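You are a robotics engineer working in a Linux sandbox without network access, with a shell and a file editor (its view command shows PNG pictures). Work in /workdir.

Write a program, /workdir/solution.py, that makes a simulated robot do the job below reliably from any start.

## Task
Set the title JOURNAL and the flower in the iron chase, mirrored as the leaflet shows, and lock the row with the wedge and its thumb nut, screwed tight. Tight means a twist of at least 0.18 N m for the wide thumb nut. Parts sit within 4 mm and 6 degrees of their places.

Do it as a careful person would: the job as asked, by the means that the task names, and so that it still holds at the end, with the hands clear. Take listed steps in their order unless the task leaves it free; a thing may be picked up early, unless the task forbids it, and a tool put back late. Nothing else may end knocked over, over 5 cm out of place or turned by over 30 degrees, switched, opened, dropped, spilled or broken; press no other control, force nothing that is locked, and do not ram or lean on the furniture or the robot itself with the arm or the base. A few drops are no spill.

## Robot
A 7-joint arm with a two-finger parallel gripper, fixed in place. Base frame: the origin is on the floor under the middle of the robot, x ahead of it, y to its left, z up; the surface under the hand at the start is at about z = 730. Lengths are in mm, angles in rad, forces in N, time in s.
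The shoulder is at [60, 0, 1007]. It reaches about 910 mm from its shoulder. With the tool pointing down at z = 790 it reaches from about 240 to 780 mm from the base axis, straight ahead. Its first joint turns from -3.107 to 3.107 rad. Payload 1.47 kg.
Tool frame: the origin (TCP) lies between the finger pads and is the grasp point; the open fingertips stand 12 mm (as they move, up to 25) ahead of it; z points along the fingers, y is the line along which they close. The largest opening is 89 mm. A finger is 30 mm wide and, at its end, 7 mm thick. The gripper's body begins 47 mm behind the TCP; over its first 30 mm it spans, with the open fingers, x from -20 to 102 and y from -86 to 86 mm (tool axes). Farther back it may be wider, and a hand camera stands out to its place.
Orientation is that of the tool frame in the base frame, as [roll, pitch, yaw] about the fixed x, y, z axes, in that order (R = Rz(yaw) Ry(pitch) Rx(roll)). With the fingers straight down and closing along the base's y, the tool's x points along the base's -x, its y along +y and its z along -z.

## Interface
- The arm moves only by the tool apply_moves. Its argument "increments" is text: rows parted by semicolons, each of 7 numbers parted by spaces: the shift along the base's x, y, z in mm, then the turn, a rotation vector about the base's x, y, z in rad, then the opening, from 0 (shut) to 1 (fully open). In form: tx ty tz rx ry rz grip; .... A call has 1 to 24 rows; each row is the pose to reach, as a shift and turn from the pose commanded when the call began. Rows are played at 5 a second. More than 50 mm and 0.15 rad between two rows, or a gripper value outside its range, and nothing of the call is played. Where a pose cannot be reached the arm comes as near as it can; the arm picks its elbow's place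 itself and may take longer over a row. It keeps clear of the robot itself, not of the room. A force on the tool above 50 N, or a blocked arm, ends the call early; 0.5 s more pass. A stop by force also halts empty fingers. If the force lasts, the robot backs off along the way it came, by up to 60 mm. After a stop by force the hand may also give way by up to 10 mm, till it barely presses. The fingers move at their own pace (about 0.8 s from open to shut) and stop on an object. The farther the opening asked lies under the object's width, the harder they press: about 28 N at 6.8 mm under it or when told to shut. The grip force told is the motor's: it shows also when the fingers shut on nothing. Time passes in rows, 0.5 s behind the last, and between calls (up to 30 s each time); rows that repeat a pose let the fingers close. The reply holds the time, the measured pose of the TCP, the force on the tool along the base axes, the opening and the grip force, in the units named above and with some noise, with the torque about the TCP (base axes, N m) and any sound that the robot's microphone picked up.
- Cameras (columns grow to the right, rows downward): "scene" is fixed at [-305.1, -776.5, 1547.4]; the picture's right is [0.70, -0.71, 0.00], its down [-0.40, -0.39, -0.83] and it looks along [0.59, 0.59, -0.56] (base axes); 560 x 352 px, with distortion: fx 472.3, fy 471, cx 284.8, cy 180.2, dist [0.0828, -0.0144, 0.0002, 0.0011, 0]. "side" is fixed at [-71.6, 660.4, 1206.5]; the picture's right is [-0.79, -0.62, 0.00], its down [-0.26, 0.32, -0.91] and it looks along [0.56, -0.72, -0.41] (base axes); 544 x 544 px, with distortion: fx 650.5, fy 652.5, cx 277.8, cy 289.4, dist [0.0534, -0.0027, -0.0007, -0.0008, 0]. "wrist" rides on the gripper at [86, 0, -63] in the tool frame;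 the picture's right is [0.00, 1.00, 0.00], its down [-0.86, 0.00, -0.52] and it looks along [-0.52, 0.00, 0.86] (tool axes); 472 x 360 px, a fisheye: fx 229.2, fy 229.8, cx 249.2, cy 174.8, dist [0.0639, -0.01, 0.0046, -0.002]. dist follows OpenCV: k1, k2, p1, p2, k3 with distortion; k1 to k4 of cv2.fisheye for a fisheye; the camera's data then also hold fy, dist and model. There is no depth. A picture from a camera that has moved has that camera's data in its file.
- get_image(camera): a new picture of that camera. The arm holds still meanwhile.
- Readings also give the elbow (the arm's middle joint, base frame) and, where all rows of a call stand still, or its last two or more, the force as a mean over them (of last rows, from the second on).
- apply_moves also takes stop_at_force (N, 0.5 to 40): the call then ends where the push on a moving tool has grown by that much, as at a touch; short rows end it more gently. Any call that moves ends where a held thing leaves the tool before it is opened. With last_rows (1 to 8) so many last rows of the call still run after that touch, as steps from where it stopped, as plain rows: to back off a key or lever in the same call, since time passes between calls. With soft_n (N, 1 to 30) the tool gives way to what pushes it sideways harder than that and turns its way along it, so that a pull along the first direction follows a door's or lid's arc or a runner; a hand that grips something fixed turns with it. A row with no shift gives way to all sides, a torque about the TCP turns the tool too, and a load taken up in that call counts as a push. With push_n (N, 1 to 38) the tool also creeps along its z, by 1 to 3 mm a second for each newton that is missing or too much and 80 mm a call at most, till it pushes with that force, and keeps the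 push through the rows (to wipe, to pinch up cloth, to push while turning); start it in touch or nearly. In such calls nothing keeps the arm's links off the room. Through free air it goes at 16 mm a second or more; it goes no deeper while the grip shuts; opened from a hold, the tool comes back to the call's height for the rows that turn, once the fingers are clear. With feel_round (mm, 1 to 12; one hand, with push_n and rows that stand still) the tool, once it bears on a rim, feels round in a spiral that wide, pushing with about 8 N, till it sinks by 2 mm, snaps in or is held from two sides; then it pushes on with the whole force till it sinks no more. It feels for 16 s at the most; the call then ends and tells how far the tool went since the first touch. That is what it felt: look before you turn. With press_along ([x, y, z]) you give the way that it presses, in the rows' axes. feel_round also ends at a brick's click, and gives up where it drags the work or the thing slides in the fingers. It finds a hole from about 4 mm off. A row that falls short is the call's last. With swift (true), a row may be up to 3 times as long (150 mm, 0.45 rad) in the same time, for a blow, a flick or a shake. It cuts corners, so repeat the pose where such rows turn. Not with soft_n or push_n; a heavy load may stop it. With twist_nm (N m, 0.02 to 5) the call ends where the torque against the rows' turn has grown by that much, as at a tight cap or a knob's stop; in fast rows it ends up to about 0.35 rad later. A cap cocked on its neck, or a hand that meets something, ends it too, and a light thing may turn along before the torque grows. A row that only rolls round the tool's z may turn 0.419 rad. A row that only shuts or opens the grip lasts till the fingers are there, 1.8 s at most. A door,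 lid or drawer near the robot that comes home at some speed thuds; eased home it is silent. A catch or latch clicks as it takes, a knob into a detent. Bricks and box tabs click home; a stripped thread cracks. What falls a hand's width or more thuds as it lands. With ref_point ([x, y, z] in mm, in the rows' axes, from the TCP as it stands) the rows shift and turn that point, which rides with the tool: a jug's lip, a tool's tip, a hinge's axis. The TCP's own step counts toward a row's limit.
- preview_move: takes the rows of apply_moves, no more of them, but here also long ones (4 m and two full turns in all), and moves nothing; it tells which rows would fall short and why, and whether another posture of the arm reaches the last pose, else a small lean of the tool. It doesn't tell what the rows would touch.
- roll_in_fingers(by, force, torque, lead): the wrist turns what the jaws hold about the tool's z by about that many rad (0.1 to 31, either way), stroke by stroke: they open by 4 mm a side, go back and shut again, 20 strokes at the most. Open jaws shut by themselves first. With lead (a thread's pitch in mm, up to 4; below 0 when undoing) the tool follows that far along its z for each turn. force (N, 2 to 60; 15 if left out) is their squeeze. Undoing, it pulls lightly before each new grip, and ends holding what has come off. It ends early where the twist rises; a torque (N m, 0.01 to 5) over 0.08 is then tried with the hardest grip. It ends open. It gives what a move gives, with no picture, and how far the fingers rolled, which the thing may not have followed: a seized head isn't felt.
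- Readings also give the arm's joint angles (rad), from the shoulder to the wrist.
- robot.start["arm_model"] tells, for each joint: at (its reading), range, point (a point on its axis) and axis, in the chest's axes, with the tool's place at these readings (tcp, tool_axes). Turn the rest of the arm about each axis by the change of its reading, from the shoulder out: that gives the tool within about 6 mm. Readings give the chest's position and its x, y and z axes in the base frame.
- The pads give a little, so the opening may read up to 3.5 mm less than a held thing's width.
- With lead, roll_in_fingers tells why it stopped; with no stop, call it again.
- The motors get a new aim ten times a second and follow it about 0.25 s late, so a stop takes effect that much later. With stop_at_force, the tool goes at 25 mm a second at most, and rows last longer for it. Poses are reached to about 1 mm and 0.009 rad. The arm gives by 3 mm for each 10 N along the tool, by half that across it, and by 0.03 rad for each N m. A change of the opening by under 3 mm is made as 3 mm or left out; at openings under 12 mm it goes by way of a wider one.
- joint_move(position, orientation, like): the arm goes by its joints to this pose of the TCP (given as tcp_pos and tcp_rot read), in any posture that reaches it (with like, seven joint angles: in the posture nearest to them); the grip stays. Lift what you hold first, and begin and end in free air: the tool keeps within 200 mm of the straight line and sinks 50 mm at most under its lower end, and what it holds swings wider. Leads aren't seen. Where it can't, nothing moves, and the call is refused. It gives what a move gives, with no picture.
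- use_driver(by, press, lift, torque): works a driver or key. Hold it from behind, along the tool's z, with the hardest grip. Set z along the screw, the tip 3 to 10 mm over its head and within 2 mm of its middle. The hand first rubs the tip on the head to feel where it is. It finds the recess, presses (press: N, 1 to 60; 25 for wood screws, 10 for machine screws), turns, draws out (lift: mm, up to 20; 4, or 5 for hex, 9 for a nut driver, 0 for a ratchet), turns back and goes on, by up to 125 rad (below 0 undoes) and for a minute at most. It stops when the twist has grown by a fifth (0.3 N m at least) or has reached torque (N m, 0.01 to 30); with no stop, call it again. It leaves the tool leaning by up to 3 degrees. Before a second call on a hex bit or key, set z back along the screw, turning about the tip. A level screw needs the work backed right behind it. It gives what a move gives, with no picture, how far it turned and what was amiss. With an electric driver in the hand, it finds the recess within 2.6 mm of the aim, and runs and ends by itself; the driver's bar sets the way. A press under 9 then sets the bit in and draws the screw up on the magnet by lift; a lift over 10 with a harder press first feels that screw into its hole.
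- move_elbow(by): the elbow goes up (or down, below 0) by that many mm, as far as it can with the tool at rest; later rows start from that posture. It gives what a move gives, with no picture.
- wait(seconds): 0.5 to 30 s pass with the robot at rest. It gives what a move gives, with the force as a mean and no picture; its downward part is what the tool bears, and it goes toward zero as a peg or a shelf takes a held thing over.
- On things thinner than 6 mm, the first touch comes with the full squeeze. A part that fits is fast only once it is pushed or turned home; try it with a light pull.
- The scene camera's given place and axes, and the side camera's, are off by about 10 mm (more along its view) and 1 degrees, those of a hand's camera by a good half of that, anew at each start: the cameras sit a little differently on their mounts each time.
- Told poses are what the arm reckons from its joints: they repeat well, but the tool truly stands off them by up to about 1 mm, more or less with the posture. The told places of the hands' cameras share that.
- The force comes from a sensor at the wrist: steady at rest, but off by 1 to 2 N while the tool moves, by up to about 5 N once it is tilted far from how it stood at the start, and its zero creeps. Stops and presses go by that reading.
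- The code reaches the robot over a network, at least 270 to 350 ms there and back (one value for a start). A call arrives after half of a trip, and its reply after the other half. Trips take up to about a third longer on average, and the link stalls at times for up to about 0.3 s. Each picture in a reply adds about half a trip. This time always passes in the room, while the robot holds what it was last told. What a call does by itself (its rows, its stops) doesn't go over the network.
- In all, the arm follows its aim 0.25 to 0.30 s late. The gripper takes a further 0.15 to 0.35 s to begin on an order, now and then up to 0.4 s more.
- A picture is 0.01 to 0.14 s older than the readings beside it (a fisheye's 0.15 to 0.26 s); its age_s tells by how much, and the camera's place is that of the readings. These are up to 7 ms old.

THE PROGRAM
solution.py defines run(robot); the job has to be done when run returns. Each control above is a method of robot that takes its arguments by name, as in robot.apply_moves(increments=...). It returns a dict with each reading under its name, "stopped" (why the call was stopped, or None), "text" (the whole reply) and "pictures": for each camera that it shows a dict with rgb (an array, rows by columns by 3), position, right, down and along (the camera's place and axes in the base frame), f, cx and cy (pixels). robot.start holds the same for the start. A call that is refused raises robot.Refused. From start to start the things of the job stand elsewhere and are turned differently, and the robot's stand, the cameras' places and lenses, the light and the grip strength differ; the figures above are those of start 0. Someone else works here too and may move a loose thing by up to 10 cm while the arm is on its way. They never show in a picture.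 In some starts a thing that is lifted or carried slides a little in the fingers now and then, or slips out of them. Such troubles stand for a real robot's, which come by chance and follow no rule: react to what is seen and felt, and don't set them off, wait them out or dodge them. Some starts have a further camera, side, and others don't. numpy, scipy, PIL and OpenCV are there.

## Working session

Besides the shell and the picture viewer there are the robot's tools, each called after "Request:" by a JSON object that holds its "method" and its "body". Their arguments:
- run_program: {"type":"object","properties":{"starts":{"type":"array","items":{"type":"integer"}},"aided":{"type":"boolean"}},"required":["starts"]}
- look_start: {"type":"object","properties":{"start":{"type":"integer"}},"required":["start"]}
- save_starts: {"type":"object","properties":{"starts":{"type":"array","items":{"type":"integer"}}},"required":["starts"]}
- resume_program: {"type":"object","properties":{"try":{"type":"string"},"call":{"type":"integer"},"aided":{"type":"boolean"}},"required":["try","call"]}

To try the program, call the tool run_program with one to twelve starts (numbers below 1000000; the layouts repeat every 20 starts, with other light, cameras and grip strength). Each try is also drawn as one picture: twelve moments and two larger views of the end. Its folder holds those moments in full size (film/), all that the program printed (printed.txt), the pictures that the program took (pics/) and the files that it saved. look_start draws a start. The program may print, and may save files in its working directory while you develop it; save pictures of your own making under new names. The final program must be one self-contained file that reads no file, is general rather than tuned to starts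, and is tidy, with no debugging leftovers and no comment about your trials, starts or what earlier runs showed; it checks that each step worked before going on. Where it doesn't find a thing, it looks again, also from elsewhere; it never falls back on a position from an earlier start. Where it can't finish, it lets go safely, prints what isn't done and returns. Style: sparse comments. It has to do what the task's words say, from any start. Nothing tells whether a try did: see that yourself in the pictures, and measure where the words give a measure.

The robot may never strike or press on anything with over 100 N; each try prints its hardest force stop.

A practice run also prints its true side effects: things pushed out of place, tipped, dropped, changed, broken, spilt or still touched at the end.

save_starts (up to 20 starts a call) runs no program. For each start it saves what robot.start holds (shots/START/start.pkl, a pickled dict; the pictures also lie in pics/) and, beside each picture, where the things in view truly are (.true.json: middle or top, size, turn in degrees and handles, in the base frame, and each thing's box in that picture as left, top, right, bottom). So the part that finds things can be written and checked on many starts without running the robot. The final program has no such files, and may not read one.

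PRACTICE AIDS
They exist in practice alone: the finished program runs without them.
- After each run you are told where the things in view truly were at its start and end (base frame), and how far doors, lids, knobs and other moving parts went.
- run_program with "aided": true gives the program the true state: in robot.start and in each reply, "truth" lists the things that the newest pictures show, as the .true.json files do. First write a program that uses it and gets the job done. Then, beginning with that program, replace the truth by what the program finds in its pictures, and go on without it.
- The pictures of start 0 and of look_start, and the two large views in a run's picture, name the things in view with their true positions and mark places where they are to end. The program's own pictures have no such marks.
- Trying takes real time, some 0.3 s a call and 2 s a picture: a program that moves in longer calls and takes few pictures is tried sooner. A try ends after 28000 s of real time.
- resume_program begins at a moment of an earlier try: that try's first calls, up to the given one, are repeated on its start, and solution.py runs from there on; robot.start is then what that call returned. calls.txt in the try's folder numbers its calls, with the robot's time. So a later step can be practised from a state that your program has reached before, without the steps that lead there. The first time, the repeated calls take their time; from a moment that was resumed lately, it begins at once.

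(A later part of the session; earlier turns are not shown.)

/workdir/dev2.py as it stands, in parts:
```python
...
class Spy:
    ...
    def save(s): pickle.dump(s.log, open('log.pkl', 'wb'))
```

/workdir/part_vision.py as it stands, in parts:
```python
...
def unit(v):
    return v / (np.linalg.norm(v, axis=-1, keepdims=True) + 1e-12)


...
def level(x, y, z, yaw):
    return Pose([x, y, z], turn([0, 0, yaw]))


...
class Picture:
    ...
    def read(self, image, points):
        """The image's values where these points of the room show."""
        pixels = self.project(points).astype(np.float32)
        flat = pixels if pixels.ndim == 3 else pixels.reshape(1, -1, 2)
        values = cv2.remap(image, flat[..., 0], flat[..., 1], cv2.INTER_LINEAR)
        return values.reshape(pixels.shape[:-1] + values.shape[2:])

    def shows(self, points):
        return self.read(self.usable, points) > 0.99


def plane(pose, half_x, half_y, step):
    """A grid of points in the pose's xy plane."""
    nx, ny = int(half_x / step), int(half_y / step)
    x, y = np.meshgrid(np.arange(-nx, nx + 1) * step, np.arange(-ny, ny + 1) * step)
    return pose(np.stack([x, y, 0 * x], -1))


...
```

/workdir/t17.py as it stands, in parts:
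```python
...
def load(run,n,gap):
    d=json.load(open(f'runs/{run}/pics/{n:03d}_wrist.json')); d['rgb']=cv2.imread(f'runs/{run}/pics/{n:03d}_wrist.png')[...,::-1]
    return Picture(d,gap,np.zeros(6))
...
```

```bash
cd /workdir; grep -v "seen\|touch\|gripped" runs/041_start59/trace.txt | cut -c1-190 | grep -v "^{" | head -120
```

```text
  grip wedge axis 1 suits True [ 0.   0.  -0.5] heading 1.61 tilt 0.00 cost 0.00
== RESULT 0 True 0 [438.0, 54.0, 744.0]
10 NOTE t 488.0 p [342.3, 137.7, 834.2] [-3.136, -0.014, 2.271] F [0.6, -0.1, -0.3] T [0.02, 0.1, 0.0] w 0.0 17.5 j7 -1.958 stopped in row 11: the held thing left the tool; the commanded pos
10 LOST wedge t 488.0 p [342.3, 137.7, 834.2] [-3.136, -0.014, 2.271] F [0.6, -0.1, -0.3] T [0.02, 0.1, 0.0] w 0.0 17.5 j7 -1.958 stopped in row 11: the held thing left the tool; the command
the wedge slipped from the fingers
  fallen wedge 0.83 [363.64 148.56 736.1 ] glyph 0.50 up 1.00 [[365.0, 148.0, 736.0], 0] n 23
  fallen wedge 0.83 [364.74 148.69 737.38] glyph 0.50 up 1.00 [[365.0, 148.0, 736.0], 0] n 33
  grip wedge axis 0 suits False [ 2.79  4.15 -3.  ] heading -2.16 tilt 0.00 cost 5.16
  aside wedge up 1 tilt -0.02 [429.83 249.49 757.82] heading 3.14 score 84
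  fallen wedge 0.82 [424.62 250.94 741.  ] glyph 0.50 up 1.00 [[425.0, 250.0, 740.0], 0] n 64
  grip wedge axis 1 suits True [ 0.   0.  -0.5] heading 1.57 tilt 0.00 cost 0.06
== RESULT 1 True 0 [438.0, 54.0, 744.0]
75 LOST wedge t 636.6 p [350.1, 298.9, 822.7] [-3.137, 0.25, 2.115] F [1.4, -0.4, -1.7] T [0.01, 0.16, -0.05] w 0.0 16.6 j7 -1.052  ['mean force: [1.44, -0.39, -1.63]']
the wedge slipped from the fingers
  fallen wedge 0.81 [359.14 303.74 741.34] glyph 0.50 up 1.00 [[359.0, 303.0, 740.0], 0] n 95
  grip wedge axis 1 suits True [ 0.   0.  -0.5] heading 2.88 tilt 0.00 cost 0.04
== RESULT 2 True 0 [438.0, 54.0, 744.0]
106 LOST wedge t 702.1 p [350.8, 300.5, 839.5] [-3.135, 0.045, 2.478] F [0.6, -0.8, -1.3] T [0.12, 0.08, 0.0] w 0.0 17.6 j7 -1.635  ['mean force: [0.68, -0.72, -1.47]']
the wedge slipped from the fingers
  fallen wedge 0.81 [351.42 301.94 741.71] glyph 0.50 up 1.00 [[352.0, 301.0, 740.0], 0] n 126
  grip wedge axis 1 suits True [ 0.   0.  -0.5] heading 2.68 tilt 0.00 cost 0.04
== RESULT 3 True 0 [438.0, 54.0, 744.0]
137 LOST wedge t 767.6 p [346.2, 217.4, 839.4] [-3.141, -0.628, 2.848] F [-1.5, 0.7, 1.1] T [-0.12, -0.27, 0.02] w 0.0 17.1 j7 -2.775  ['mean force: [-1.54, 0.76, 1.11]']
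the wedge slipped from the fingers
  fallen wedge 0.78 [330.29 241.44 744.58] glyph 0.50 up 0.99 [[330.0, 241.0, 743.0], 7] n 152
  grip wedge axis 1 suits True [ 0.   0.  -0.5] heading 4.49 tilt 0.00 cost 0.00
wedge: the fingers missed the wedge
156 SETBACK t 805.4 p [331.5, 241.4, 771.3] [-3.136, -0.002, -1.793] F [0.8, -0.9, -1.0] T [0.15, 0.14, 0.0] w 42.5 0.0 j7 2.438  ['mean force: [0.7, -0.79, -0.87]']
  fallen wedge 0.79 [351.77 240.28 741.36] glyph 0.50 up 1.00 [[352.0, 239.0, 740.0], 0] n 176
  grip wedge axis 1 suits True [ 0.   0.  -0.5] heading 4.40 tilt 0.00 cost 0.01
== RESULT 4 True 0 [438.0, 54.0, 744.0]
187 LOST wedge t 874.9 p [346.9, 226.6, 825.3] [3.141, 0.232, 2.513] F [1.6, -1.0, -1.6] T [0.12, 0.2, -0.01] w 0.0 12.9 j7 -1.3  ['mean force: [1.39, -0.93, -1.71]']
the wedge slipped from the fingers
  fallen wedge 0.81 [351.63 238.7  741.75] glyph 0.50 up 1.00 [[352.0, 238.0, 740.0], 0] n 207
  grip wedge axis 1 suits True [ 0.   0.  -0.5] heading 2.73 tilt 0.00 cost 0.04
== RESULT 5 True 0 [438.0, 54.0, 744.0]
218 LOST wedge t 940.1 p [345.1, 191.3, 819.9] [-3.138, 0.23, 2.821] F [1.3, -0.7, -2.1] T [0.09, 0.13, 0.01] w 0.0 17.5 j7 -1.614  ['mean force: [1.37, -0.8, -1.99]']
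the wedge slipped from the fingers
  fallen wedge 0.83 [347.42 180.86 736.89] glyph 0.50 up 1.00 [[347.0, 180.0, 736.0], 0] n 231
  grip wedge axis 1 suits False [ 0.  0. -3.] heading -0.01 tilt 0.00 cost 2.06
wedge: the fingers met something beside the wedge
235 SETBACK t 976.4 p [347.2, 179.9, 763.0] [-3.135, -0.002, -0.012] F [0.7, -0.9, -0.2] T [0.12, 0.12, 0.0] w 42.0 0.1 j7 0.499 stopped in row 15: the force on the tool changed by as much a
  fallen wedge 0.86 [347.08 180.81 736.57] glyph 0.50 up 1.00 [[347.0, 180.0, 736.0], 0] n 247
  grip wedge axis 1 suits False [ 0.  0. -3.] heading -0.02 tilt 0.00 cost 2.06
wedge: the fingers met something beside the wedge
251 SETBACK t 1013.9 p [346.5, 179.7, 763.1] [-3.138, 0.0, -0.024] F [0.6, -1.5, -0.3] T [0.2, 0.12, 0.0] w 42.0 0.1 j7 0.51 stopped in row 15: the force on the tool changed by as much as wa
  fallen wedge 0.83 [346.49 180.48 735.74] glyph 0.50 up 1.00 [[347.0, 180.0, 736.0], 0] n 273
  grip wedge axis 1 suits True [ 0.   0.  -0.5] heading 3.14 tilt 0.00 cost 0.03
wedge: the fingers missed the wedge
281 SETBACK t 1084.6 p [345.8, 179.9, 765.8] [3.138, 0.0, 3.14] F [1.1, -0.7, -1.0] T [0.12, 0.18, -0.01] w 42.0 0.1 j7 -2.555  ['mean force: [0.93, -0.6, -0.7]']
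  fallen wedge 0.84 [346.93 177.89 735.62] glyph 0.50 up 1.00 [[348.0, 178.0, 736.0], 0] n 307
  grip wedge axis 1 suits True [ 0.   0.  -0.5] heading 3.12 tilt 0.00 cost 0.03
wedge: the fingers missed the wedge
315 SETBACK t 1156.5 p [347.6, 177.3, 766.7] [3.138, 0.001, 3.123] F [0.8, -0.9, -1.7] T [0.15, 0.14, -0.01] w 41.5 0.0 j7 -2.552  ['mean force: [0.93, -0.92, -1.35]', 'stops so far: 1, the 
  fallen wedge 0.83 [348.16 183.26 735.85] glyph 0.50 up 1.00 [[349.0, 183.0, 736.0], 0] n 337
  grip wedge axis 1 suits True [ 0.   0.  -0.5] heading 3.14 tilt 0.00 cost 0.03
wedge: the fingers missed the wedge
345 SETBACK t 1224.4 p [348.5, 182.9, 765.9] [3.138, 0.0, 3.138] F [0.6, -0.6, -1.4] T [0.11, 0.11, 0.0] w 42.0 0.0 j7 -2.536  ['mean force: [0.77, -0.66, -1.13]', 'stops so far: 1, the hard
  fallen wedge 0.82 [349.1  182.58 735.55] glyph 0.50 up 1.00 [[350.0, 182.0, 736.0], 0] n 373
  grip wedge axis 1 suits True [ 0.   0.  -0.5] heading 3.17 tilt 0.00 cost 0.03
wedge: the fingers met something beside the wedge
378 SETBACK t 1302.9 p [349.0, 181.6, 762.3] [3.136, -0.002, -3.114] F [0.4, -1.8, 0.6] T [0.22, 0.17, 0.01] w 42.0 0.1 j7 -2.065 stopped in row 15: the force on the tool changed by as much 
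  fallen wedge 0.85 [348.73 182.2  736.09] glyph 0.50 up 1.00 [[350.0, 182.0, 736.0], 0] n 402
  grip wedge axis 1 suits True [ 0.   0.  -0.5] heading 3.16 tilt 0.00 cost 0.03
wedge: the fingers met something beside the wedge
407 SETBACK t 1377.9 p [347.4, 182.6, 762.5] [3.136, 0.002, -3.131] F [1.1, -1.4, -0.4] T [0.18, 0.19, 0.0] w 41.5 0.1 j7 -1.854 stopped in row 15: the force on the tool changed by as much a
  fallen wedge 0.84 [348.74 182.63 735.81] glyph 0.50 up 1.00 [[350.0, 182.0, 736.0], 0] n 431
  grip wedge axis 1 suits True [ 0.   0.  -0.5] heading 3.15 tilt 0.00 cost 0.03
wedge: the fingers met something beside the wedge
436 SETBACK t 1452.6 p [348.4, 182.1, 762.7] [3.138, -0.002, -3.129] F [1.4, -1.4, -0.6] T [0.15, 0.23, -0.01] w 42.0 0.0 j7 -1.848 stopped in row 15: the force on the tool changed by as muc
  fallen wedge 0.80 [348.98 182.56 736.  ] glyph 0.50 up 1.00 [[350.0, 182.0, 736.0], 0] n 460
  grip wedge axis 1 suits True [ 0.   0.  -0.5] heading 3.15 tilt 0.00 cost 0.03
wedge: the fingers met something beside the wedge
465 SETBACK t 1528.3 p [348.7, 183.3, 762.8] [3.14, 0.0, -3.129] F [1.2, -0.9, -0.8] T [0.13, 0.2, -0.01] w 41.5 0.1 j7 -1.841 stopped in row 15: the force on the tool changed by as much as 
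== RESULT 6 False 0 [438.0, 54.0, 744.0]
  fallen wedge 0.85 [349.88 182.91 736.81] glyph 0.50 up 1.00 [[350.0, 182.0, 736.0], 0] n 490
  grip wedge axis 1 suits True [ 0.   0.  -0.5] heading 3.16 tilt 0.00 cost 0.03
wedge: the fingers met something beside the wedge
495 SETBACK t 1604.5 p [349.4, 182.8, 763.0] [3.135, 0.0, -3.133] F [1.0, -1.2, 0.2] T [0.1, 0.16, -0.02] w 42.0 0.1 j7 -2.697 stopped in row 15: the force on the tool changed by as much as 
  fallen wedge 0.85 [350.03 182.94 736.65] glyph 0.50 up 1.00 [[350.0, 182.0, 736.0], 0] n 516
  grip wedge axis 1 suits True [ 0.   0.  -0.5] heading 3.15 tilt 0.00 cost 0.03
wedge: the fingers met something beside the wedge
521 SETBACK t 1673.4 p [350.1, 183.8, 762.8] [3.135, 0.003, -3.13] F [1.4, -0.2, -1.4] T [0.04, 0.22, -0.02] w 41.5 0.0 j7 -2.698 stopped in row 15: the force on the tool changed by as much 
  fallen wedge 0.83 [349.01 182.46 735.88] glyph 0.50 up 1.00 [[350.0, 182.0, 736.0], 0] n 545
  grip wedge axis 1 suits True [ 0.   0.  -0.5] heading 3.15 tilt 0.00 cost 0.03
wedge: the fingers met something beside the wedge
550 SETBACK t 1747.9 p [347.7, 182.2, 762.8] [-3.142, 0.0, -3.133] F [1.8, -0.2, -0.9] T [0.02, 0.26, -0.02] w 41.5 0.0 j7 -1.84 stopped in row 15: the force on the tool changed by as much a
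  fallen wedge 0.85 [348.66 182.63 736.24] glyph 0.50 up 1.00 [[350.0, 182.0, 736.0], 0] n 574
  grip wedge axis 1 suits True [ 0.   0.  -0.5] heading 3.15 tilt 0.00 cost 0.03
wedge: the fingers met something beside the wedge
579 SETBACK t 1822.5 p [348.9, 183.0, 762.7] [-3.141, 0.002, -3.133] F [1.8, -0.7, -1.4] T [0.1, 0.29, -0.03] w 42.0 0.1 j7 -1.857 stopped in row 15: the force on the tool changed by as much
  fallen wedge 0.83 [348.92 182.32 735.66] glyph 0.50 up 1.00 [[350.0, 182.0, 736.0], 0] n 603
  grip wedge axis 1 suits True [ 0.   0.  -0.5] heading 3.16 tilt 0.00 cost 0.03
wedge: the fingers met something beside the wedge
608 SETBACK t 1897.7 p [348.6, 181.2, 762.6] [3.138, 0.002, -3.124] F [2.3, -1.3, -0.8] T [0.15, 0.36, -0.01] w 42.0 0.0 j7 -1.845 stopped in row 15: the force on the tool changed by as much
  fallen wedge 0.83 [349.09 182.64 735.78] glyph 0.50 up 1.00 [[350.0, 182.0, 736.0], 0] n 632
  grip wedge axis 1 suits True [ 0.   0.  -0.5] heading 3.16 tilt 0.00 cost 0.03
wedge: the fingers met something beside the wedge
637 SETBACK t 1972.1 p [348.4, 182.4, 763.0] [3.14, 0.0, -3.129] F [2.0, -1.8, -0.1] T [0.22, 0.33, -0.01] w 42.0 0.1 j7 -1.829 stopped in row 15: the force on the tool changed by as much as
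  fallen wedge 0.84 [348.99 182.5  735.79] glyph 0.50 up 1.00 [[350.0, 182.0, 736.0], 0] n 661
  grip wedge axis 1 suits True [ 0.   0.  -0.5] heading 3.16 tilt 0.00 cost 0.03
wedge: the fingers met something beside the wedge
666 SETBACK t 2046.0 p [348.6, 181.7, 762.8] [3.136, -0.002, -3.129] F [2.7, -2.2, -1.0] T [0.31, 0.39, -0.03] w 42.0 0.1 j7 -1.836 stopped in row 15: the force on the tool changed by as muc
  fallen wedge 0.85 [348.84 182.49 736.11] glyph 0.50 up 1.00 [[350.0, 182.0, 736.0], 0] n 690
  grip wedge axis 1 suits True [ 0.   0.  -0.5] heading 3.15 tilt 0.00 cost 0.03
wedge: the fingers met something beside the wedge
695 SETBACK t 2119.9 p [347.9, 182.3, 762.8] [3.139, 0.003, -3.131] F [2.8, -2.5, -0.3] T [0.31, 0.45, -0.01] w 41.5 0.1 j7 -1.838 stopped in row 15: the force on the tool changed by as much
  fallen wedge 0.82 [348.69 182.82 736.11] glyph 0.50 up 1.00 [[350.0, 182.0, 736.0], 0] n 719
  grip wedge axis 1 suits True [ 0.   0.  -0.5] heading 3.16 tilt 0.00 cost 0.03
wedge: the fingers met something beside the wedge
724 SETBACK t 2193.9 p [348.4, 182.3, 762.8] [3.14, -0.002, -3.123] F [3.0, -2.8, -0.5] T [0.37, 0.46, -0.01] w 42.0 0.0 j7 -1.85 stopped in row 15: the force on the tool changed by as much 
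== RESULT 7 False 0 [438.0, 54.0, 744.0]
  fallen wedge 0.86 [350.   182.89 736.95] glyph 0.50 up 1.00 [[350.0, 182.0, 736.0], 0] n 749
  grip wedge axis 1 suits True [ 0.   0.  -0.5] heading 3.15 tilt 0.00 cost 0.03
wedge: the fingers met something beside the wedge
754 SETBACK t 2267.9 p [349.3, 182.4, 763.3] [3.138, -0.003, -3.138] F [2.8, -2.2, -0.3] T [0.29, 0.41, -0.01] w 42.0 0.0 j7 -2.698 stopped in row 15: the force on the tool changed by as muc
  fallen wedge 0.85 [350.21 183.   736.99] glyph 0.50 up 1.00 [[350.0, 182.0, 736.0], 0] n 775
  grip wedge axis 1 suits True [ 0.   0.  -0.5] heading 3.15 tilt 0.00 cost 0.03
wedge: the fingers met something beside the wedge
780 SETBACK t 2335.8 p [350.0, 182.7, 762.9] [3.136, -0.004, -3.133] F [2.6, -1.9, -0.4] T [0.22, 0.39, -0.03] w 41.5 0.1 j7 -2.707 stopped in row 15: the force on the tool changed by as muc
```

View /workdir/runs/041_start59/film.png

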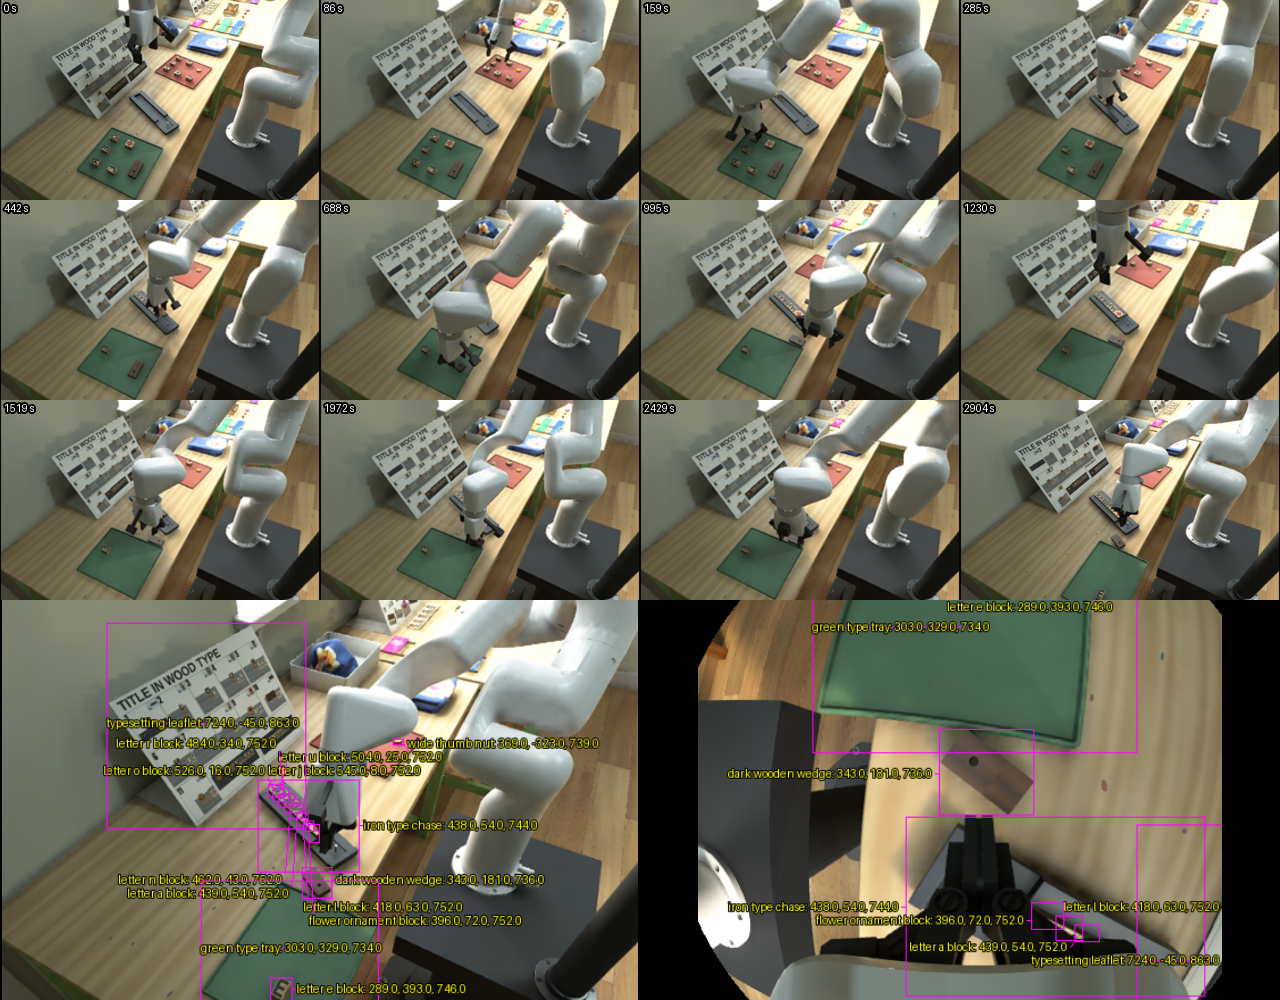

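```bash
cd /workdir; grep -v "seen\|touch\|gripped" runs/041_start59/trace.txt | cut -c1-170 | grep -v "^{" | tail -n +121 | grep -v "SETBACK\|met something\|fallen wedge 0.8.*350.0, 18"; grep -n "50 N\|above 50\|blocked" runs/041_start59/all.txt | cut -c1-400; sed -n 281,290p runs/041_start59/all.txt | cut -c1-260
```

```text
  grip wedge axis 1 suits True [ 0.   0.  -0.5] heading 3.14 tilt 0.00 cost 0.03
  grip wedge axis 1 suits True [ 0.   0.  -0.5] heading 3.14 tilt 0.00 cost 0.03
  grip wedge axis 1 suits True [ 0.   0.  -0.5] heading 3.14 tilt 0.00 cost 0.03
  grip wedge axis 1 suits True [ 0.   0.  -0.5] heading 3.14 tilt 0.00 cost 0.03
wedge: the fingers missed the wedge
  grip wedge axis 1 suits False [ 0.  0. -3.] heading 3.19 tilt 0.00 cost 2.10
  aside wedge up 1 tilt -0.00 [425.08 250.67 762.71] heading -1.57 score 84
  fallen wedge 0.84 [430.55 251.19 737.22] glyph 0.50 up 1.00 [[431.0, 250.0, 736.0], 0] n 952
  grip wedge axis 1 suits True [ 0.   0.  -0.5] heading -1.33 tilt 0.00 cost 0.00
  fallen wedge 0.85 [430.02 250.56 736.23] glyph 0.50 up 1.00 [[431.0, 250.0, 736.0], 0] n 978
  grip wedge axis 1 suits True [ 0.   0.  -0.5] heading -1.33 tilt 0.00 cost 0.00
== RESULT 8 True 0 [438.0, 54.0, 744.0]
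987 LOST wedge t 2842.4 p [345.5, 202.7, 824.1] [-3.14, -0.058, 1.807] F [2.4, -1.8, -1.3] T [0.31, 0.36, 0.0] w 0.0 15.9 j7 -1.403  ['mean force: [2.54, -1.94, -1.45]', 
the wedge slipped from the fingers
  fallen wedge 0.73 [343.62 217.22 744.53] glyph 0.50 up 0.99 [[345.0, 217.0, 745.0], 9] n 1007
  grip wedge axis 1 suits True [ 0.   0.  -0.5] heading 1.62 tilt 0.00 cost 0.06
== RESULT 9 True 8 [438.0, 54.0, 744.0]
1018 LOST wedge t 2902.5 p [342.0, 137.6, 821.2] [-3.14, -0.469, 1.721] F [1.2, -2.7, -0.7] T [0.4, 0.18, 0.03] w 0.0 12.9 j7 -1.068  ['mean force: [1.07, -2.36, -0.61]',
the wedge slipped from the fingers
214:314 apply_moves {} 1154.5 [347.5, 177.0, 765.5] [3.138, 0.0, 3.123] F [0.6, -1.1, -1.7] T [0.18, 0.11, -0.01] w 0.0 16.4 [-0.106, 0.024, 0.649, 2.728, -0.033, 0.391, -2.548] stopped in row 1: the force on the tool passed its limit at 50 N (the readings are from after the stop); the commanded pose is now the measured one
407 apply_moves {'stop_at_force': 4} 1377.9 [347.4, 182.6, 762.5] [3.136, 0.002, -3.131] F [1.1, -1.4, -0.4] T [0.18, 0.19, 0.0] w 41.5 0.1 [-1.004, 0.593, 1.422, 2.637, -1.033, 0.695, -1.854] stopped in row 15: the force on the tool changed by as much as was 
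408 apply_moves {} 1379.7 [347.1, 182.1, 811.8] [3.136, 0.002, -3.131] F [0.9, -1.1, -1.8] T [0.16, 0.14, -0.01] w 41.5 0.0 [-1.234, 0.649, 1.728, 2.637, -0.908, 0.855, -1.925] 
409 apply_moves {} 1380.8 [347.2, 182.1, 811.7] [3.136, 0.002, -3.133] F [0.8, -0.9, -1.7] T [0.14, 0.12, -0.01] w 41.5 0.1 [-1.234, 0.648, 1.726, 2.637, -0.906, 0.855, -1.925] 
410 apply_moves {} 1383.6 [346.7, 182.9, 1080.1] [3.135, 0.002, -3.132] F [1.1, -1.0, -1.8] T [0.15, 0.16, -0.01] w 88.8 0.0 [-1.384, 0.798, 2.363, 2.129, -0.527, 1.627, -2.032] 
411 joint_move {'position': [400.0, 182.42499999999998, 1079.8944327332536], 'orientation': [-3.1415926535897927, 0.0, 2.0546892799806487], 'like': [np.float64(0.4278840517520701), 0, 0, 1.9, 0, 1.2, np.float64(-1.6268052282285785)]} 1387.4 [400.1, 182.3, 1079
412 apply_moves {} 1393.0 [347.5, 228.0, 875.9] [3.138, 0.003, -0.927] F [1.2, -1.1, -1.5] T [0.17, 0.18, 0.0] w 60.0 0.0 [0.152, -0.237, 0.515, 2.541, 0.162, 0.819, 1.47] 
413 apply_moves {} 1395.1 [335.1, 238.0, 831.2] [3.138, 0.002, -1.574] F [1.3, -0.6, -1.7] T [0.1, 0.2, -0.01] w 60.0 0.0 [0.077, -0.14, 0.646, 2.602, 0.141, 0.658, 2.18] 
415 apply_moves {} 1397.1 [335.6, 176.7, 812.5] [3.138, 0.002, -1.574] F [1.1, -1.1, -1.7] T [0.17, 0.18, -0.01] w 60.0 0.1 [0.049, -0.204, 0.55, 2.74, 0.197, 0.586, 1.998] 
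417 apply_moves {} 1399.5 [359.1, 182.7, 811.4] [-3.141, 0.002, -1.573] F [0.8, -1.2, -1.6] T [0.19, 0.14, -0.01] w 0.0 17.3 [0.007, -0.115, 0.557, 2.667, 0.113, 0.576, 2.037] 
419 apply_moves {'stop_at_force': 3.5} 1403.9 [359.6, 182.2, 778.0] [-3.141, 0.002, -1.573] F [1.1, -0.9, -1.8] T [0.14, 0.17, -0.01] w 0.0 17.4 [-0.016, 0.012, 0.559, 2.681, -0.012, 0.45, 2.126] 
```

```bash
cd /workdir; python3 - <<'E'
import pickle
L=pickle.load(open('runs/041_start59/log.pkl','rb'))
last={}
for x in L:
    for k in ('tray','leaflet','E'):
        t=x['truth'].get(k)
        if t:
            key=t['name']; v=(t['centre'],t['yaw'])
            if last.get(key)!=v: print(x['n'],key,v); last[key]=v
E
```

```text
2 green type tray ([424.0, 308.0, 734.0], -88.0)
2 typesetting leaflet ([710.0, -14.0, 863.0], -93.0)
2 letter e block ([494.0, 311.0, 746.0], -90.0)
14 red type tray ([444.0, -293.0, 734.0], -98.0)
443 letter e block ([495.0, 311.0, 746.0], -90.0)
499 green type tray ([425.0, 308.0, 734.0], -88.0)
725 green type tray ([425.0, 309.0, 734.0], -88.0)
907 letter e block ([495.0, 312.0, 746.0], -90.0)
909 green type tray ([425.0, 310.0, 734.0], -88.0)
935 green type tray ([304.0, 329.0, 734.0], 0.0)
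935 typesetting leaflet ([724.0, -45.0, 863.0], -95.0)
935 letter e block ([290.0, 393.0, 746.0], 2.0)
983 green type tray ([303.0, 329.0, 734.0], 0.0)
983 letter e block ([289.0, 393.0, 746.0], 2.0)
```

```bash
cd /workdir; awk '$1>=905 && $1<=940' runs/041_start59/all.txt | cut -c1-250; awk '$1>=308 && $1<=315' runs/041_start59/all.txt | cut -c1-250;  grep -A14 "^91[0-9] " runs/041_start59/trace.txt | cut -c1-200 | head -30
```

```text
905 joint_move {'position': [400.0, 181.2, 1079.8944327332536], 'orientation': [3.141592653589793, 0.0, 2.0505054389983544], 'like': [np.float64(0.4253459257923128), 0, 0, 1.9, 0, 1.2, np.float64(-1.6251595132060412)]} 2638.6 [400.7, 181.0, 1079.9] [
906 apply_moves {} 2640.8 [335.5, 127.8, 830.8] [-3.142, -0.002, 1.573] F [2.7, -1.9, -2.0] T [0.31, 0.41, -0.02] w 59.5 0.0 [0.415, -0.321, 0.019, 2.806, 0.014, 0.654, -1.148] 
908 apply_moves {} 2642.8 [336.3, 194.0, 811.9] [-3.142, -0.002, 1.575] F [2.5, -1.6, -2.0] T [0.27, 0.37, -0.02] w 59.5 0.0 [0.487, -0.143, 0.129, 2.71, 0.035, 0.572, -0.988] 
910 apply_moves {} 2644.8 [336.6, 133.0, 830.9] [3.14, -0.003, 1.572] F [2.1, -1.6, -2.1] T [0.26, 0.32, -0.02] w 59.5 0.1 [0.421, -0.311, 0.03, 2.798, 0.019, 0.651, -1.14] 
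912 apply_moves {} 2647.3 [415.6, 177.7, 817.9] [-3.141, -0.002, 1.574] F [2.5, -2.0, -1.8] T [0.32, 0.38, -0.02] w 88.5 0.1 [0.419, 0.024, 0.044, 2.498, 0.002, 0.618, -1.112] 
914 apply_moves {} 2649.7 [255.5, 177.5, 817.1] [3.14, -0.002, 1.573] F [2.5, -1.5, -2.2] T [0.24, 0.38, -0.02] w 88.5 0.1 [0.586, -0.445, 0.183, 2.948, 0.133, 0.634, -0.929] 
916 apply_moves {} 2655.9 [255.2, 187.6, 818.3] [3.14, -0.003, -1.445] F [2.3, -1.7, -1.3] T [0.27, 0.34, -0.02] w 88.5 0.0 [0.073, -0.539, 0.808, 2.892, 0.583, 0.733, 1.792] 
917 apply_moves {} 2657.2 [255.5, 187.4, 818.2] [3.14, -0.004, -1.572] F [2.6, -1.5, -1.6] T [0.24, 0.4, -0.02] w 88.5 0.1 [0.052, -0.55, 0.833, 2.89, 0.604, 0.742, 1.904] 
919 apply_moves {} 2659.6 [416.1, 187.4, 817.6] [3.14, -0.002, -1.571] F [2.4, -1.8, -1.5] T [0.28, 0.37, -0.03] w 88.5 0.1 [-0.445, 0.068, 0.925, 2.477, -0.096, 0.628, 2.128] 
921 apply_moves {} 2671.8 [372.3, 188.6, 813.8] [-3.142, -0.003, 1.52] F [2.6, -1.4, -1.3] T [0.22, 0.38, -0.01] w 42.0 0.1 [-0.253, -0.089, 0.806, 2.616, 0.122, 0.59, -1.068] 
922 apply_moves {} 2675.4 [349.1, 188.1, 812.0] [3.141, 0.0, -3.096] F [2.8, -1.7, -1.5] T [0.28, 0.41, -0.02] w 42.0 0.1 [-0.061, -0.147, 0.66, 2.683, 0.164, 0.581, -2.733] 
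924 apply_moves {} 2677.4 [349.0, 187.4, 788.8] [3.141, 0.0, -3.096] F [2.3, -1.8, -1.7] T [0.29, 0.34, -0.02] w 42.0 0.1 [-0.087, -0.054, 0.674, 2.698, 0.073, 0.487, -2.665] 
925 apply_moves {'stop_at_force': 4} 2681.7 [349.2, 187.4, 758.1] [3.14, 0.0, -3.096] F [2.5, -1.7, -1.2] T [0.28, 0.37, -0.01] w 42.0 0.0 [-0.094, 0.086, 0.642, 2.702, -0.136, 0.374, -2.513] 
926 apply_moves {} 2687.9 [349.0, 187.4, 758.4] [3.14, 0.001, -3.098] F [3.9, -1.2, 1.5] T [0.28, 0.23, -0.12] w 34.8 20.7 [-0.094, 0.082, 0.644, 2.705, -0.134, 0.372, -2.513] 
927 apply_moves {} 2690.0 [349.1, 187.2, 811.0] [-3.138, -0.002, -3.096] F [2.4, -1.8, -3.5] T [0.09, 0.48, -0.02] w 34.8 20.9 [-0.148, -0.154, 0.749, 2.681, 0.187, 0.586, -2.749] 
928 apply_moves {} 2695.7 [398.4, 228.7, 810.7] [-3.14, -0.005, 0.101] F [3.1, -1.4, -3.1] T [0.45, 0.32, -0.01] w 35.2 20.8 [-0.192, 0.099, 0.778, 2.468, -0.126, 0.602, 0.588] 
929 apply_moves {} 2699.6 [423.6, 250.7, 811.7] [-3.135, -0.002, -1.569] F [2.5, -1.7, -3.6] T [0.13, 0.18, -0.01] w 35.2 21.4 [0.01, 0.195, 0.592, 2.34, -0.19, 0.642, 2.314] 
930 apply_moves {'stop_at_force': 3.5} 2705.1 [424.6, 250.7, 769.8] [3.141, 0.002, -1.569] F [2.4, -1.5, -1.5] T [0.24, 0.37, -0.02] w 0.0 16.3 [0.061, 0.314, 0.522, 2.344, -0.3, 0.541, 2.389] 
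931 apply_moves {'stop_at_force': 3.5} 2707.8 [425.0, 250.8, 765.1] [3.141, 0.002, -1.569] F [2.2, -1.8, -1.3] T [0.26, 0.36, -0.03] w 0.0 16.4 [0.068, 0.328, 0.511, 2.342, -0.314, 0.531, 2.398] stopped in row 9: the force on the tool changed by as m
932 apply_moves {} 2709.4 [424.5, 250.5, 765.9] [-3.14, 0.004, -1.569] F [3.5, -1.2, 0.5] T [0.26, 0.36, -0.02] w 9.5 0.0 [0.068, 0.325, 0.513, 2.346, -0.311, 0.529, 2.396] 
933 apply_moves {} 2710.9 [423.7, 250.3, 792.9] [3.141, 0.002, -1.569] F [2.5, -1.8, -1.7] T [0.28, 0.38, -0.03] w 10.0 0.0 [0.037, 0.246, 0.555, 2.346, -0.229, 0.595, 2.337] 
934 apply_moves {} 2713.1 [424.4, 294.4, 830.7] [-3.14, 0.004, -1.569] F [2.1, -1.8, -1.8] T [0.28, 0.32, -0.02] w 60.0 0.1 [0.096, 0.232, 0.59, 2.227, -0.192, 0.724, 2.388] 
936 apply_moves {} 2715.1 [431.3, 233.8, 812.2] [3.141, 0.002, -1.571] F [2.5, -1.5, -1.8] T [0.24, 0.38, -0.02] w 60.0 0.0 [0.01, 0.182, 0.548, 2.349, -0.155, 0.642, 2.246] 
938 apply_moves {} 2717.6 [426.6, 262.0, 812.2] [3.14, 0.002, -1.33] F [2.3, -1.9, -1.5] T [0.29, 0.35, -0.01] w 0.0 16.9 [0.037, 0.225, 0.583, 2.302, -0.197, 0.66, 2.094] 
940 apply_moves {'stop_at_force': 3.5} 2722.0 [426.4, 261.3, 776.9] [3.14, 0.002, -1.33] F [2.4, -1.6, -1.8] T [0.26, 0.36, -0.02] w 0.0 16.8 [0.077, 0.316, 0.527, 2.313, -0.288, 0.572, 2.157] 
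308 apply_moves {} 1141.7 [376.6, 179.7, 814.9] [-3.14, -0.002, 1.353] F [0.8, -0.9, -1.4] T [0.14, 0.14, -0.01] w 42.5 0.0 [-0.391, -0.108, 0.923, 2.615, 0.157, 0.599, -0.953] 
309 apply_moves {} 1145.6 [346.4, 178.0, 811.6] [3.138, 0.002, 3.124] F [1.3, -1.0, -1.4] T [0.16, 0.22, -0.01] w 42.5 0.1 [-0.056, -0.175, 0.639, 2.71, 0.194, 0.578, -2.71] 
311 apply_moves {} 1147.6 [346.7, 177.1, 787.9] [3.138, 0.001, 3.123] F [1.1, -0.9, -1.4] T [0.15, 0.18, -0.01] w 42.5 0.0 [-0.086, -0.08, 0.656, 2.724, 0.11, 0.48, -2.651] 
312 apply_moves {'stop_at_force': 4} 1151.6 [346.9, 177.3, 761.9] [3.138, 0.001, 3.123] F [1.3, -0.9, -1.0] T [0.13, 0.2, -0.01] w 42.5 0.0 [-0.106, 0.04, 0.646, 2.731, -0.059, 0.375, -2.529] stopped in row 15: the force on the tool changed by as muc
313 apply_moves {} 1152.8 [346.7, 177.3, 764.0] [3.138, 0.001, 3.123] F [0.9, -1.0, -1.3] T [0.15, 0.16, -0.01] w 42.5 0.2 [-0.105, 0.031, 0.649, 2.731, -0.044, 0.382, -2.538] 
314 apply_moves {} 1154.5 [347.5, 177.0, 765.5] [3.138, 0.0, 3.123] F [0.6, -1.1, -1.7] T [0.18, 0.11, -0.01] w 0.0 16.4 [-0.106, 0.024, 0.649, 2.728, -0.033, 0.391, -2.548] stopped in row 1: the force on the tool passed its limit at 50 N (the readin
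315 apply_moves {} 1156.5 [347.6, 177.3, 766.7] [3.138, 0.001, 3.123] F [0.8, -0.9, -1.7] T [0.15, 0.14, -0.01] w 41.5 0.0 [-0.105, 0.019, 0.651, 2.73, -0.026, 0.393, -2.552] 
```

```bash
cd /workdir; ls shots | tr '\n' ' '; python3 - <<'E'
import json,glob
for s in range(20):
    seen={}
    for f in glob.glob(f'shots/{s}/**/*.true.json',recursive=True):
        d=json.load(open(f)); d=d if isinstance(d,list) else d.get('things',d)
        for t in d:
            if 'tray' in t['name']: seen[t['name']]=(t['centre'],t['size'],t['yaw'])
    print(s,seen)
E
ls runs | tr '\n' ' '
```

```text
0 1 10 11 12 13 14 15 16 17 18 19 2 3 4 5 6 7 8 9 0 {'green type tray': ([424.0, 278.0, 734.0], [210.0, 240.0, 9.0], -85.0)}
1 {'green type tray': ([593.0, 319.0, 734.0], [210.0, 240.0, 9.0], -103.0)}
2 {'red type tray': ([450.0, -241.0, 734.0], [210.0, 240.0, 9.0], -99.0)}
3 {'red type tray': ([467.0, -255.0, 734.0], [210.0, 240.0, 9.0], -102.0)}
4 {'red type tray': ([502.0, -372.0, 734.0], [210.0, 240.0, 9.0], -89.0)}
5 {'green type tray': ([429.0, 241.0, 734.0], [210.0, 240.0, 9.0], -89.0), 'red type tray': ([474.0, -359.0, 734.0], [210.0, 240.0, 9.0], -98.0)}
6 {'red type tray': ([398.0, -339.0, 734.0], [210.0, 240.0, 9.0], -91.0)}
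7 {'red type tray': ([599.0, -362.0, 734.0], [210.0, 240.0, 9.0], -91.0)}
8 {'red type tray': ([464.0, -281.0, 734.0], [210.0, 240.0, 9.0], -80.0)}
9 {'red type tray': ([553.0, -218.0, 734.0], [210.0, 240.0, 9.0], -90.0)}
10 {'red type tray': ([463.0, -312.0, 734.0], [210.0, 240.0, 9.0], -85.0)}
11 {'green type tray': ([418.0, 151.0, 734.0], [210.0, 240.0, 9.0], -97.0)}
12 {'green type tray': ([600.0, 165.0, 734.0], [210.0, 240.0, 9.0], -81.0)}
13 {'green type tray': ([590.0, 196.0, 734.0], [210.0, 240.0, 9.0], -70.0)}
14 {'green type tray': ([424.0, 199.0, 734.0], [210.0, 240.0, 9.0], -67.0)}
15 {'red type tray': ([486.0, -381.0, 734.0], [210.0, 240.0, 9.0], -94.0)}
16 {'green type tray': ([520.0, 389.0, 734.0], [210.0, 240.0, 9.0], -93.0)}
17 {'red type tray': ([451.0, -283.0, 734.0], [210.0, 240.0, 9.0], -89.0)}
18 {'green type tray': ([417.0, 270.0, 734.0], [210.0, 240.0, 9.0], -80.0)}
19 {'red type tray': ([444.0, -293.0, 734.0], [210.0, 240.0, 9.0], -98.0)}
002_start5 003_start5 004_start0 005_start0 006_start1 006_start10 006_start2 006_start7 006_start8 006_start9 007_start10 008_start10 009_start10 010_start10 011_start10 012_start10 013_start10 014_start10 015_start12 016_start10 017_start0 017_start3 017_start4 017_start6 018_start0 018_start3 018_start4 018_start6 019_start0 020_start11 020_start12 020_start13 020_start14 020_start15 020_start4 021_start11 021_start12 021_start13 021_start14 021_start15 021_start4 022_start12 023_start1 023_start13 023_start16 023_start17 023_start18 023_start19 023_start2 023_start5 023_start7 023_start8 023_start9 024_start2 025_start18 026_start9 027_start25 027_start27 028_start25 028_start27 029_start40 029_start41 029_start42 029_start43 029_start44 029_start45 030_start42 031_start42 031_start43 031_start46 031_start47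 031_start48 031_start49 031_start50 031_start51 032_start42 032_start43 032_start52 032_start53 032_start54 032_start55 032_start56 032_start57 032_start58 032_start59 033_start55 033_start58 033_start59 033_start60 033_start61 033_start62 033_start63 033_start64 034_start55 035_start55 036_start65 036_start66 036_start67 036_start68 036_start69 036_start70 036_start71 036_start72 036_start73 036_start74 036_start75 036_start76 037_start73 038_start73 039_start73 040_start59 041_start59 
```

```bash
cd /workdir; cat > t27.py <<'E'
from part_job import *
import pickle,glob,os
runs=[f'032_start{n}' for n in (42,43,52,53,54,55,56,57,58,59)]+[f'033_start{n}' for n in range(60,65)]+[f'036_start{n}' for n in range(65,77)]+[f'031_start{n}' for n in range(46,52)]
out=[]
for run in runs:
    L=pickle.load(open(f'runs/{run}/log.pkl','rb')); P=pickle.load(open(f'runs/{run}/points.pkl','rb'))
    if 'J' not in P: continue
    tr={}
    for x in L[:40]:
        t=x['truth'].get('tray')
        if t: tr.setdefault(t['name'],t)
    out.append((run,[(x['pic'],x['gap']) for x in L[:6]],P['J'],tr))
pickle.dump(out,open('t27.pkl','wb')); print(len(out),[len(o[3]) for o in out])
ims=[]
for run,g,P,tr in out[::3][:10]:
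    ps=[Picture(*x,P['correction']) for x in g[:4]]
    pts=plane(level(480,0,P['table']+9,0),260,560,4)
    im=np.zeros(pts.shape,np.float32); st=np.zeros(pts.shape[:2])
    for p in ps:
        s=-unit(pts-p.eye)[...,2]*p.shows(pts); b=s>st; im[b]=p.read(p.rgb,pts)[b]; st[b]=s[b]
    ims.append(im)
from PIL import Image
Image.fromarray(np.vstack([np.hstack(ims[:5]),np.hstack(ims[5:])]).astype(np.uint8)).resize((131*5*2,281*2*2)).save('v/a.png')
E
python3 t27.py
```

```text
33 [2, 2, 2, 2, 2, 2, 2, 2, 2, 2, 2, 2, 2, 2, 2, 2, 2, 2, 2, 2, 2, 2, 2, 2, 2, 2, 2, 2, 2, 2, 2, 2, 2]
```

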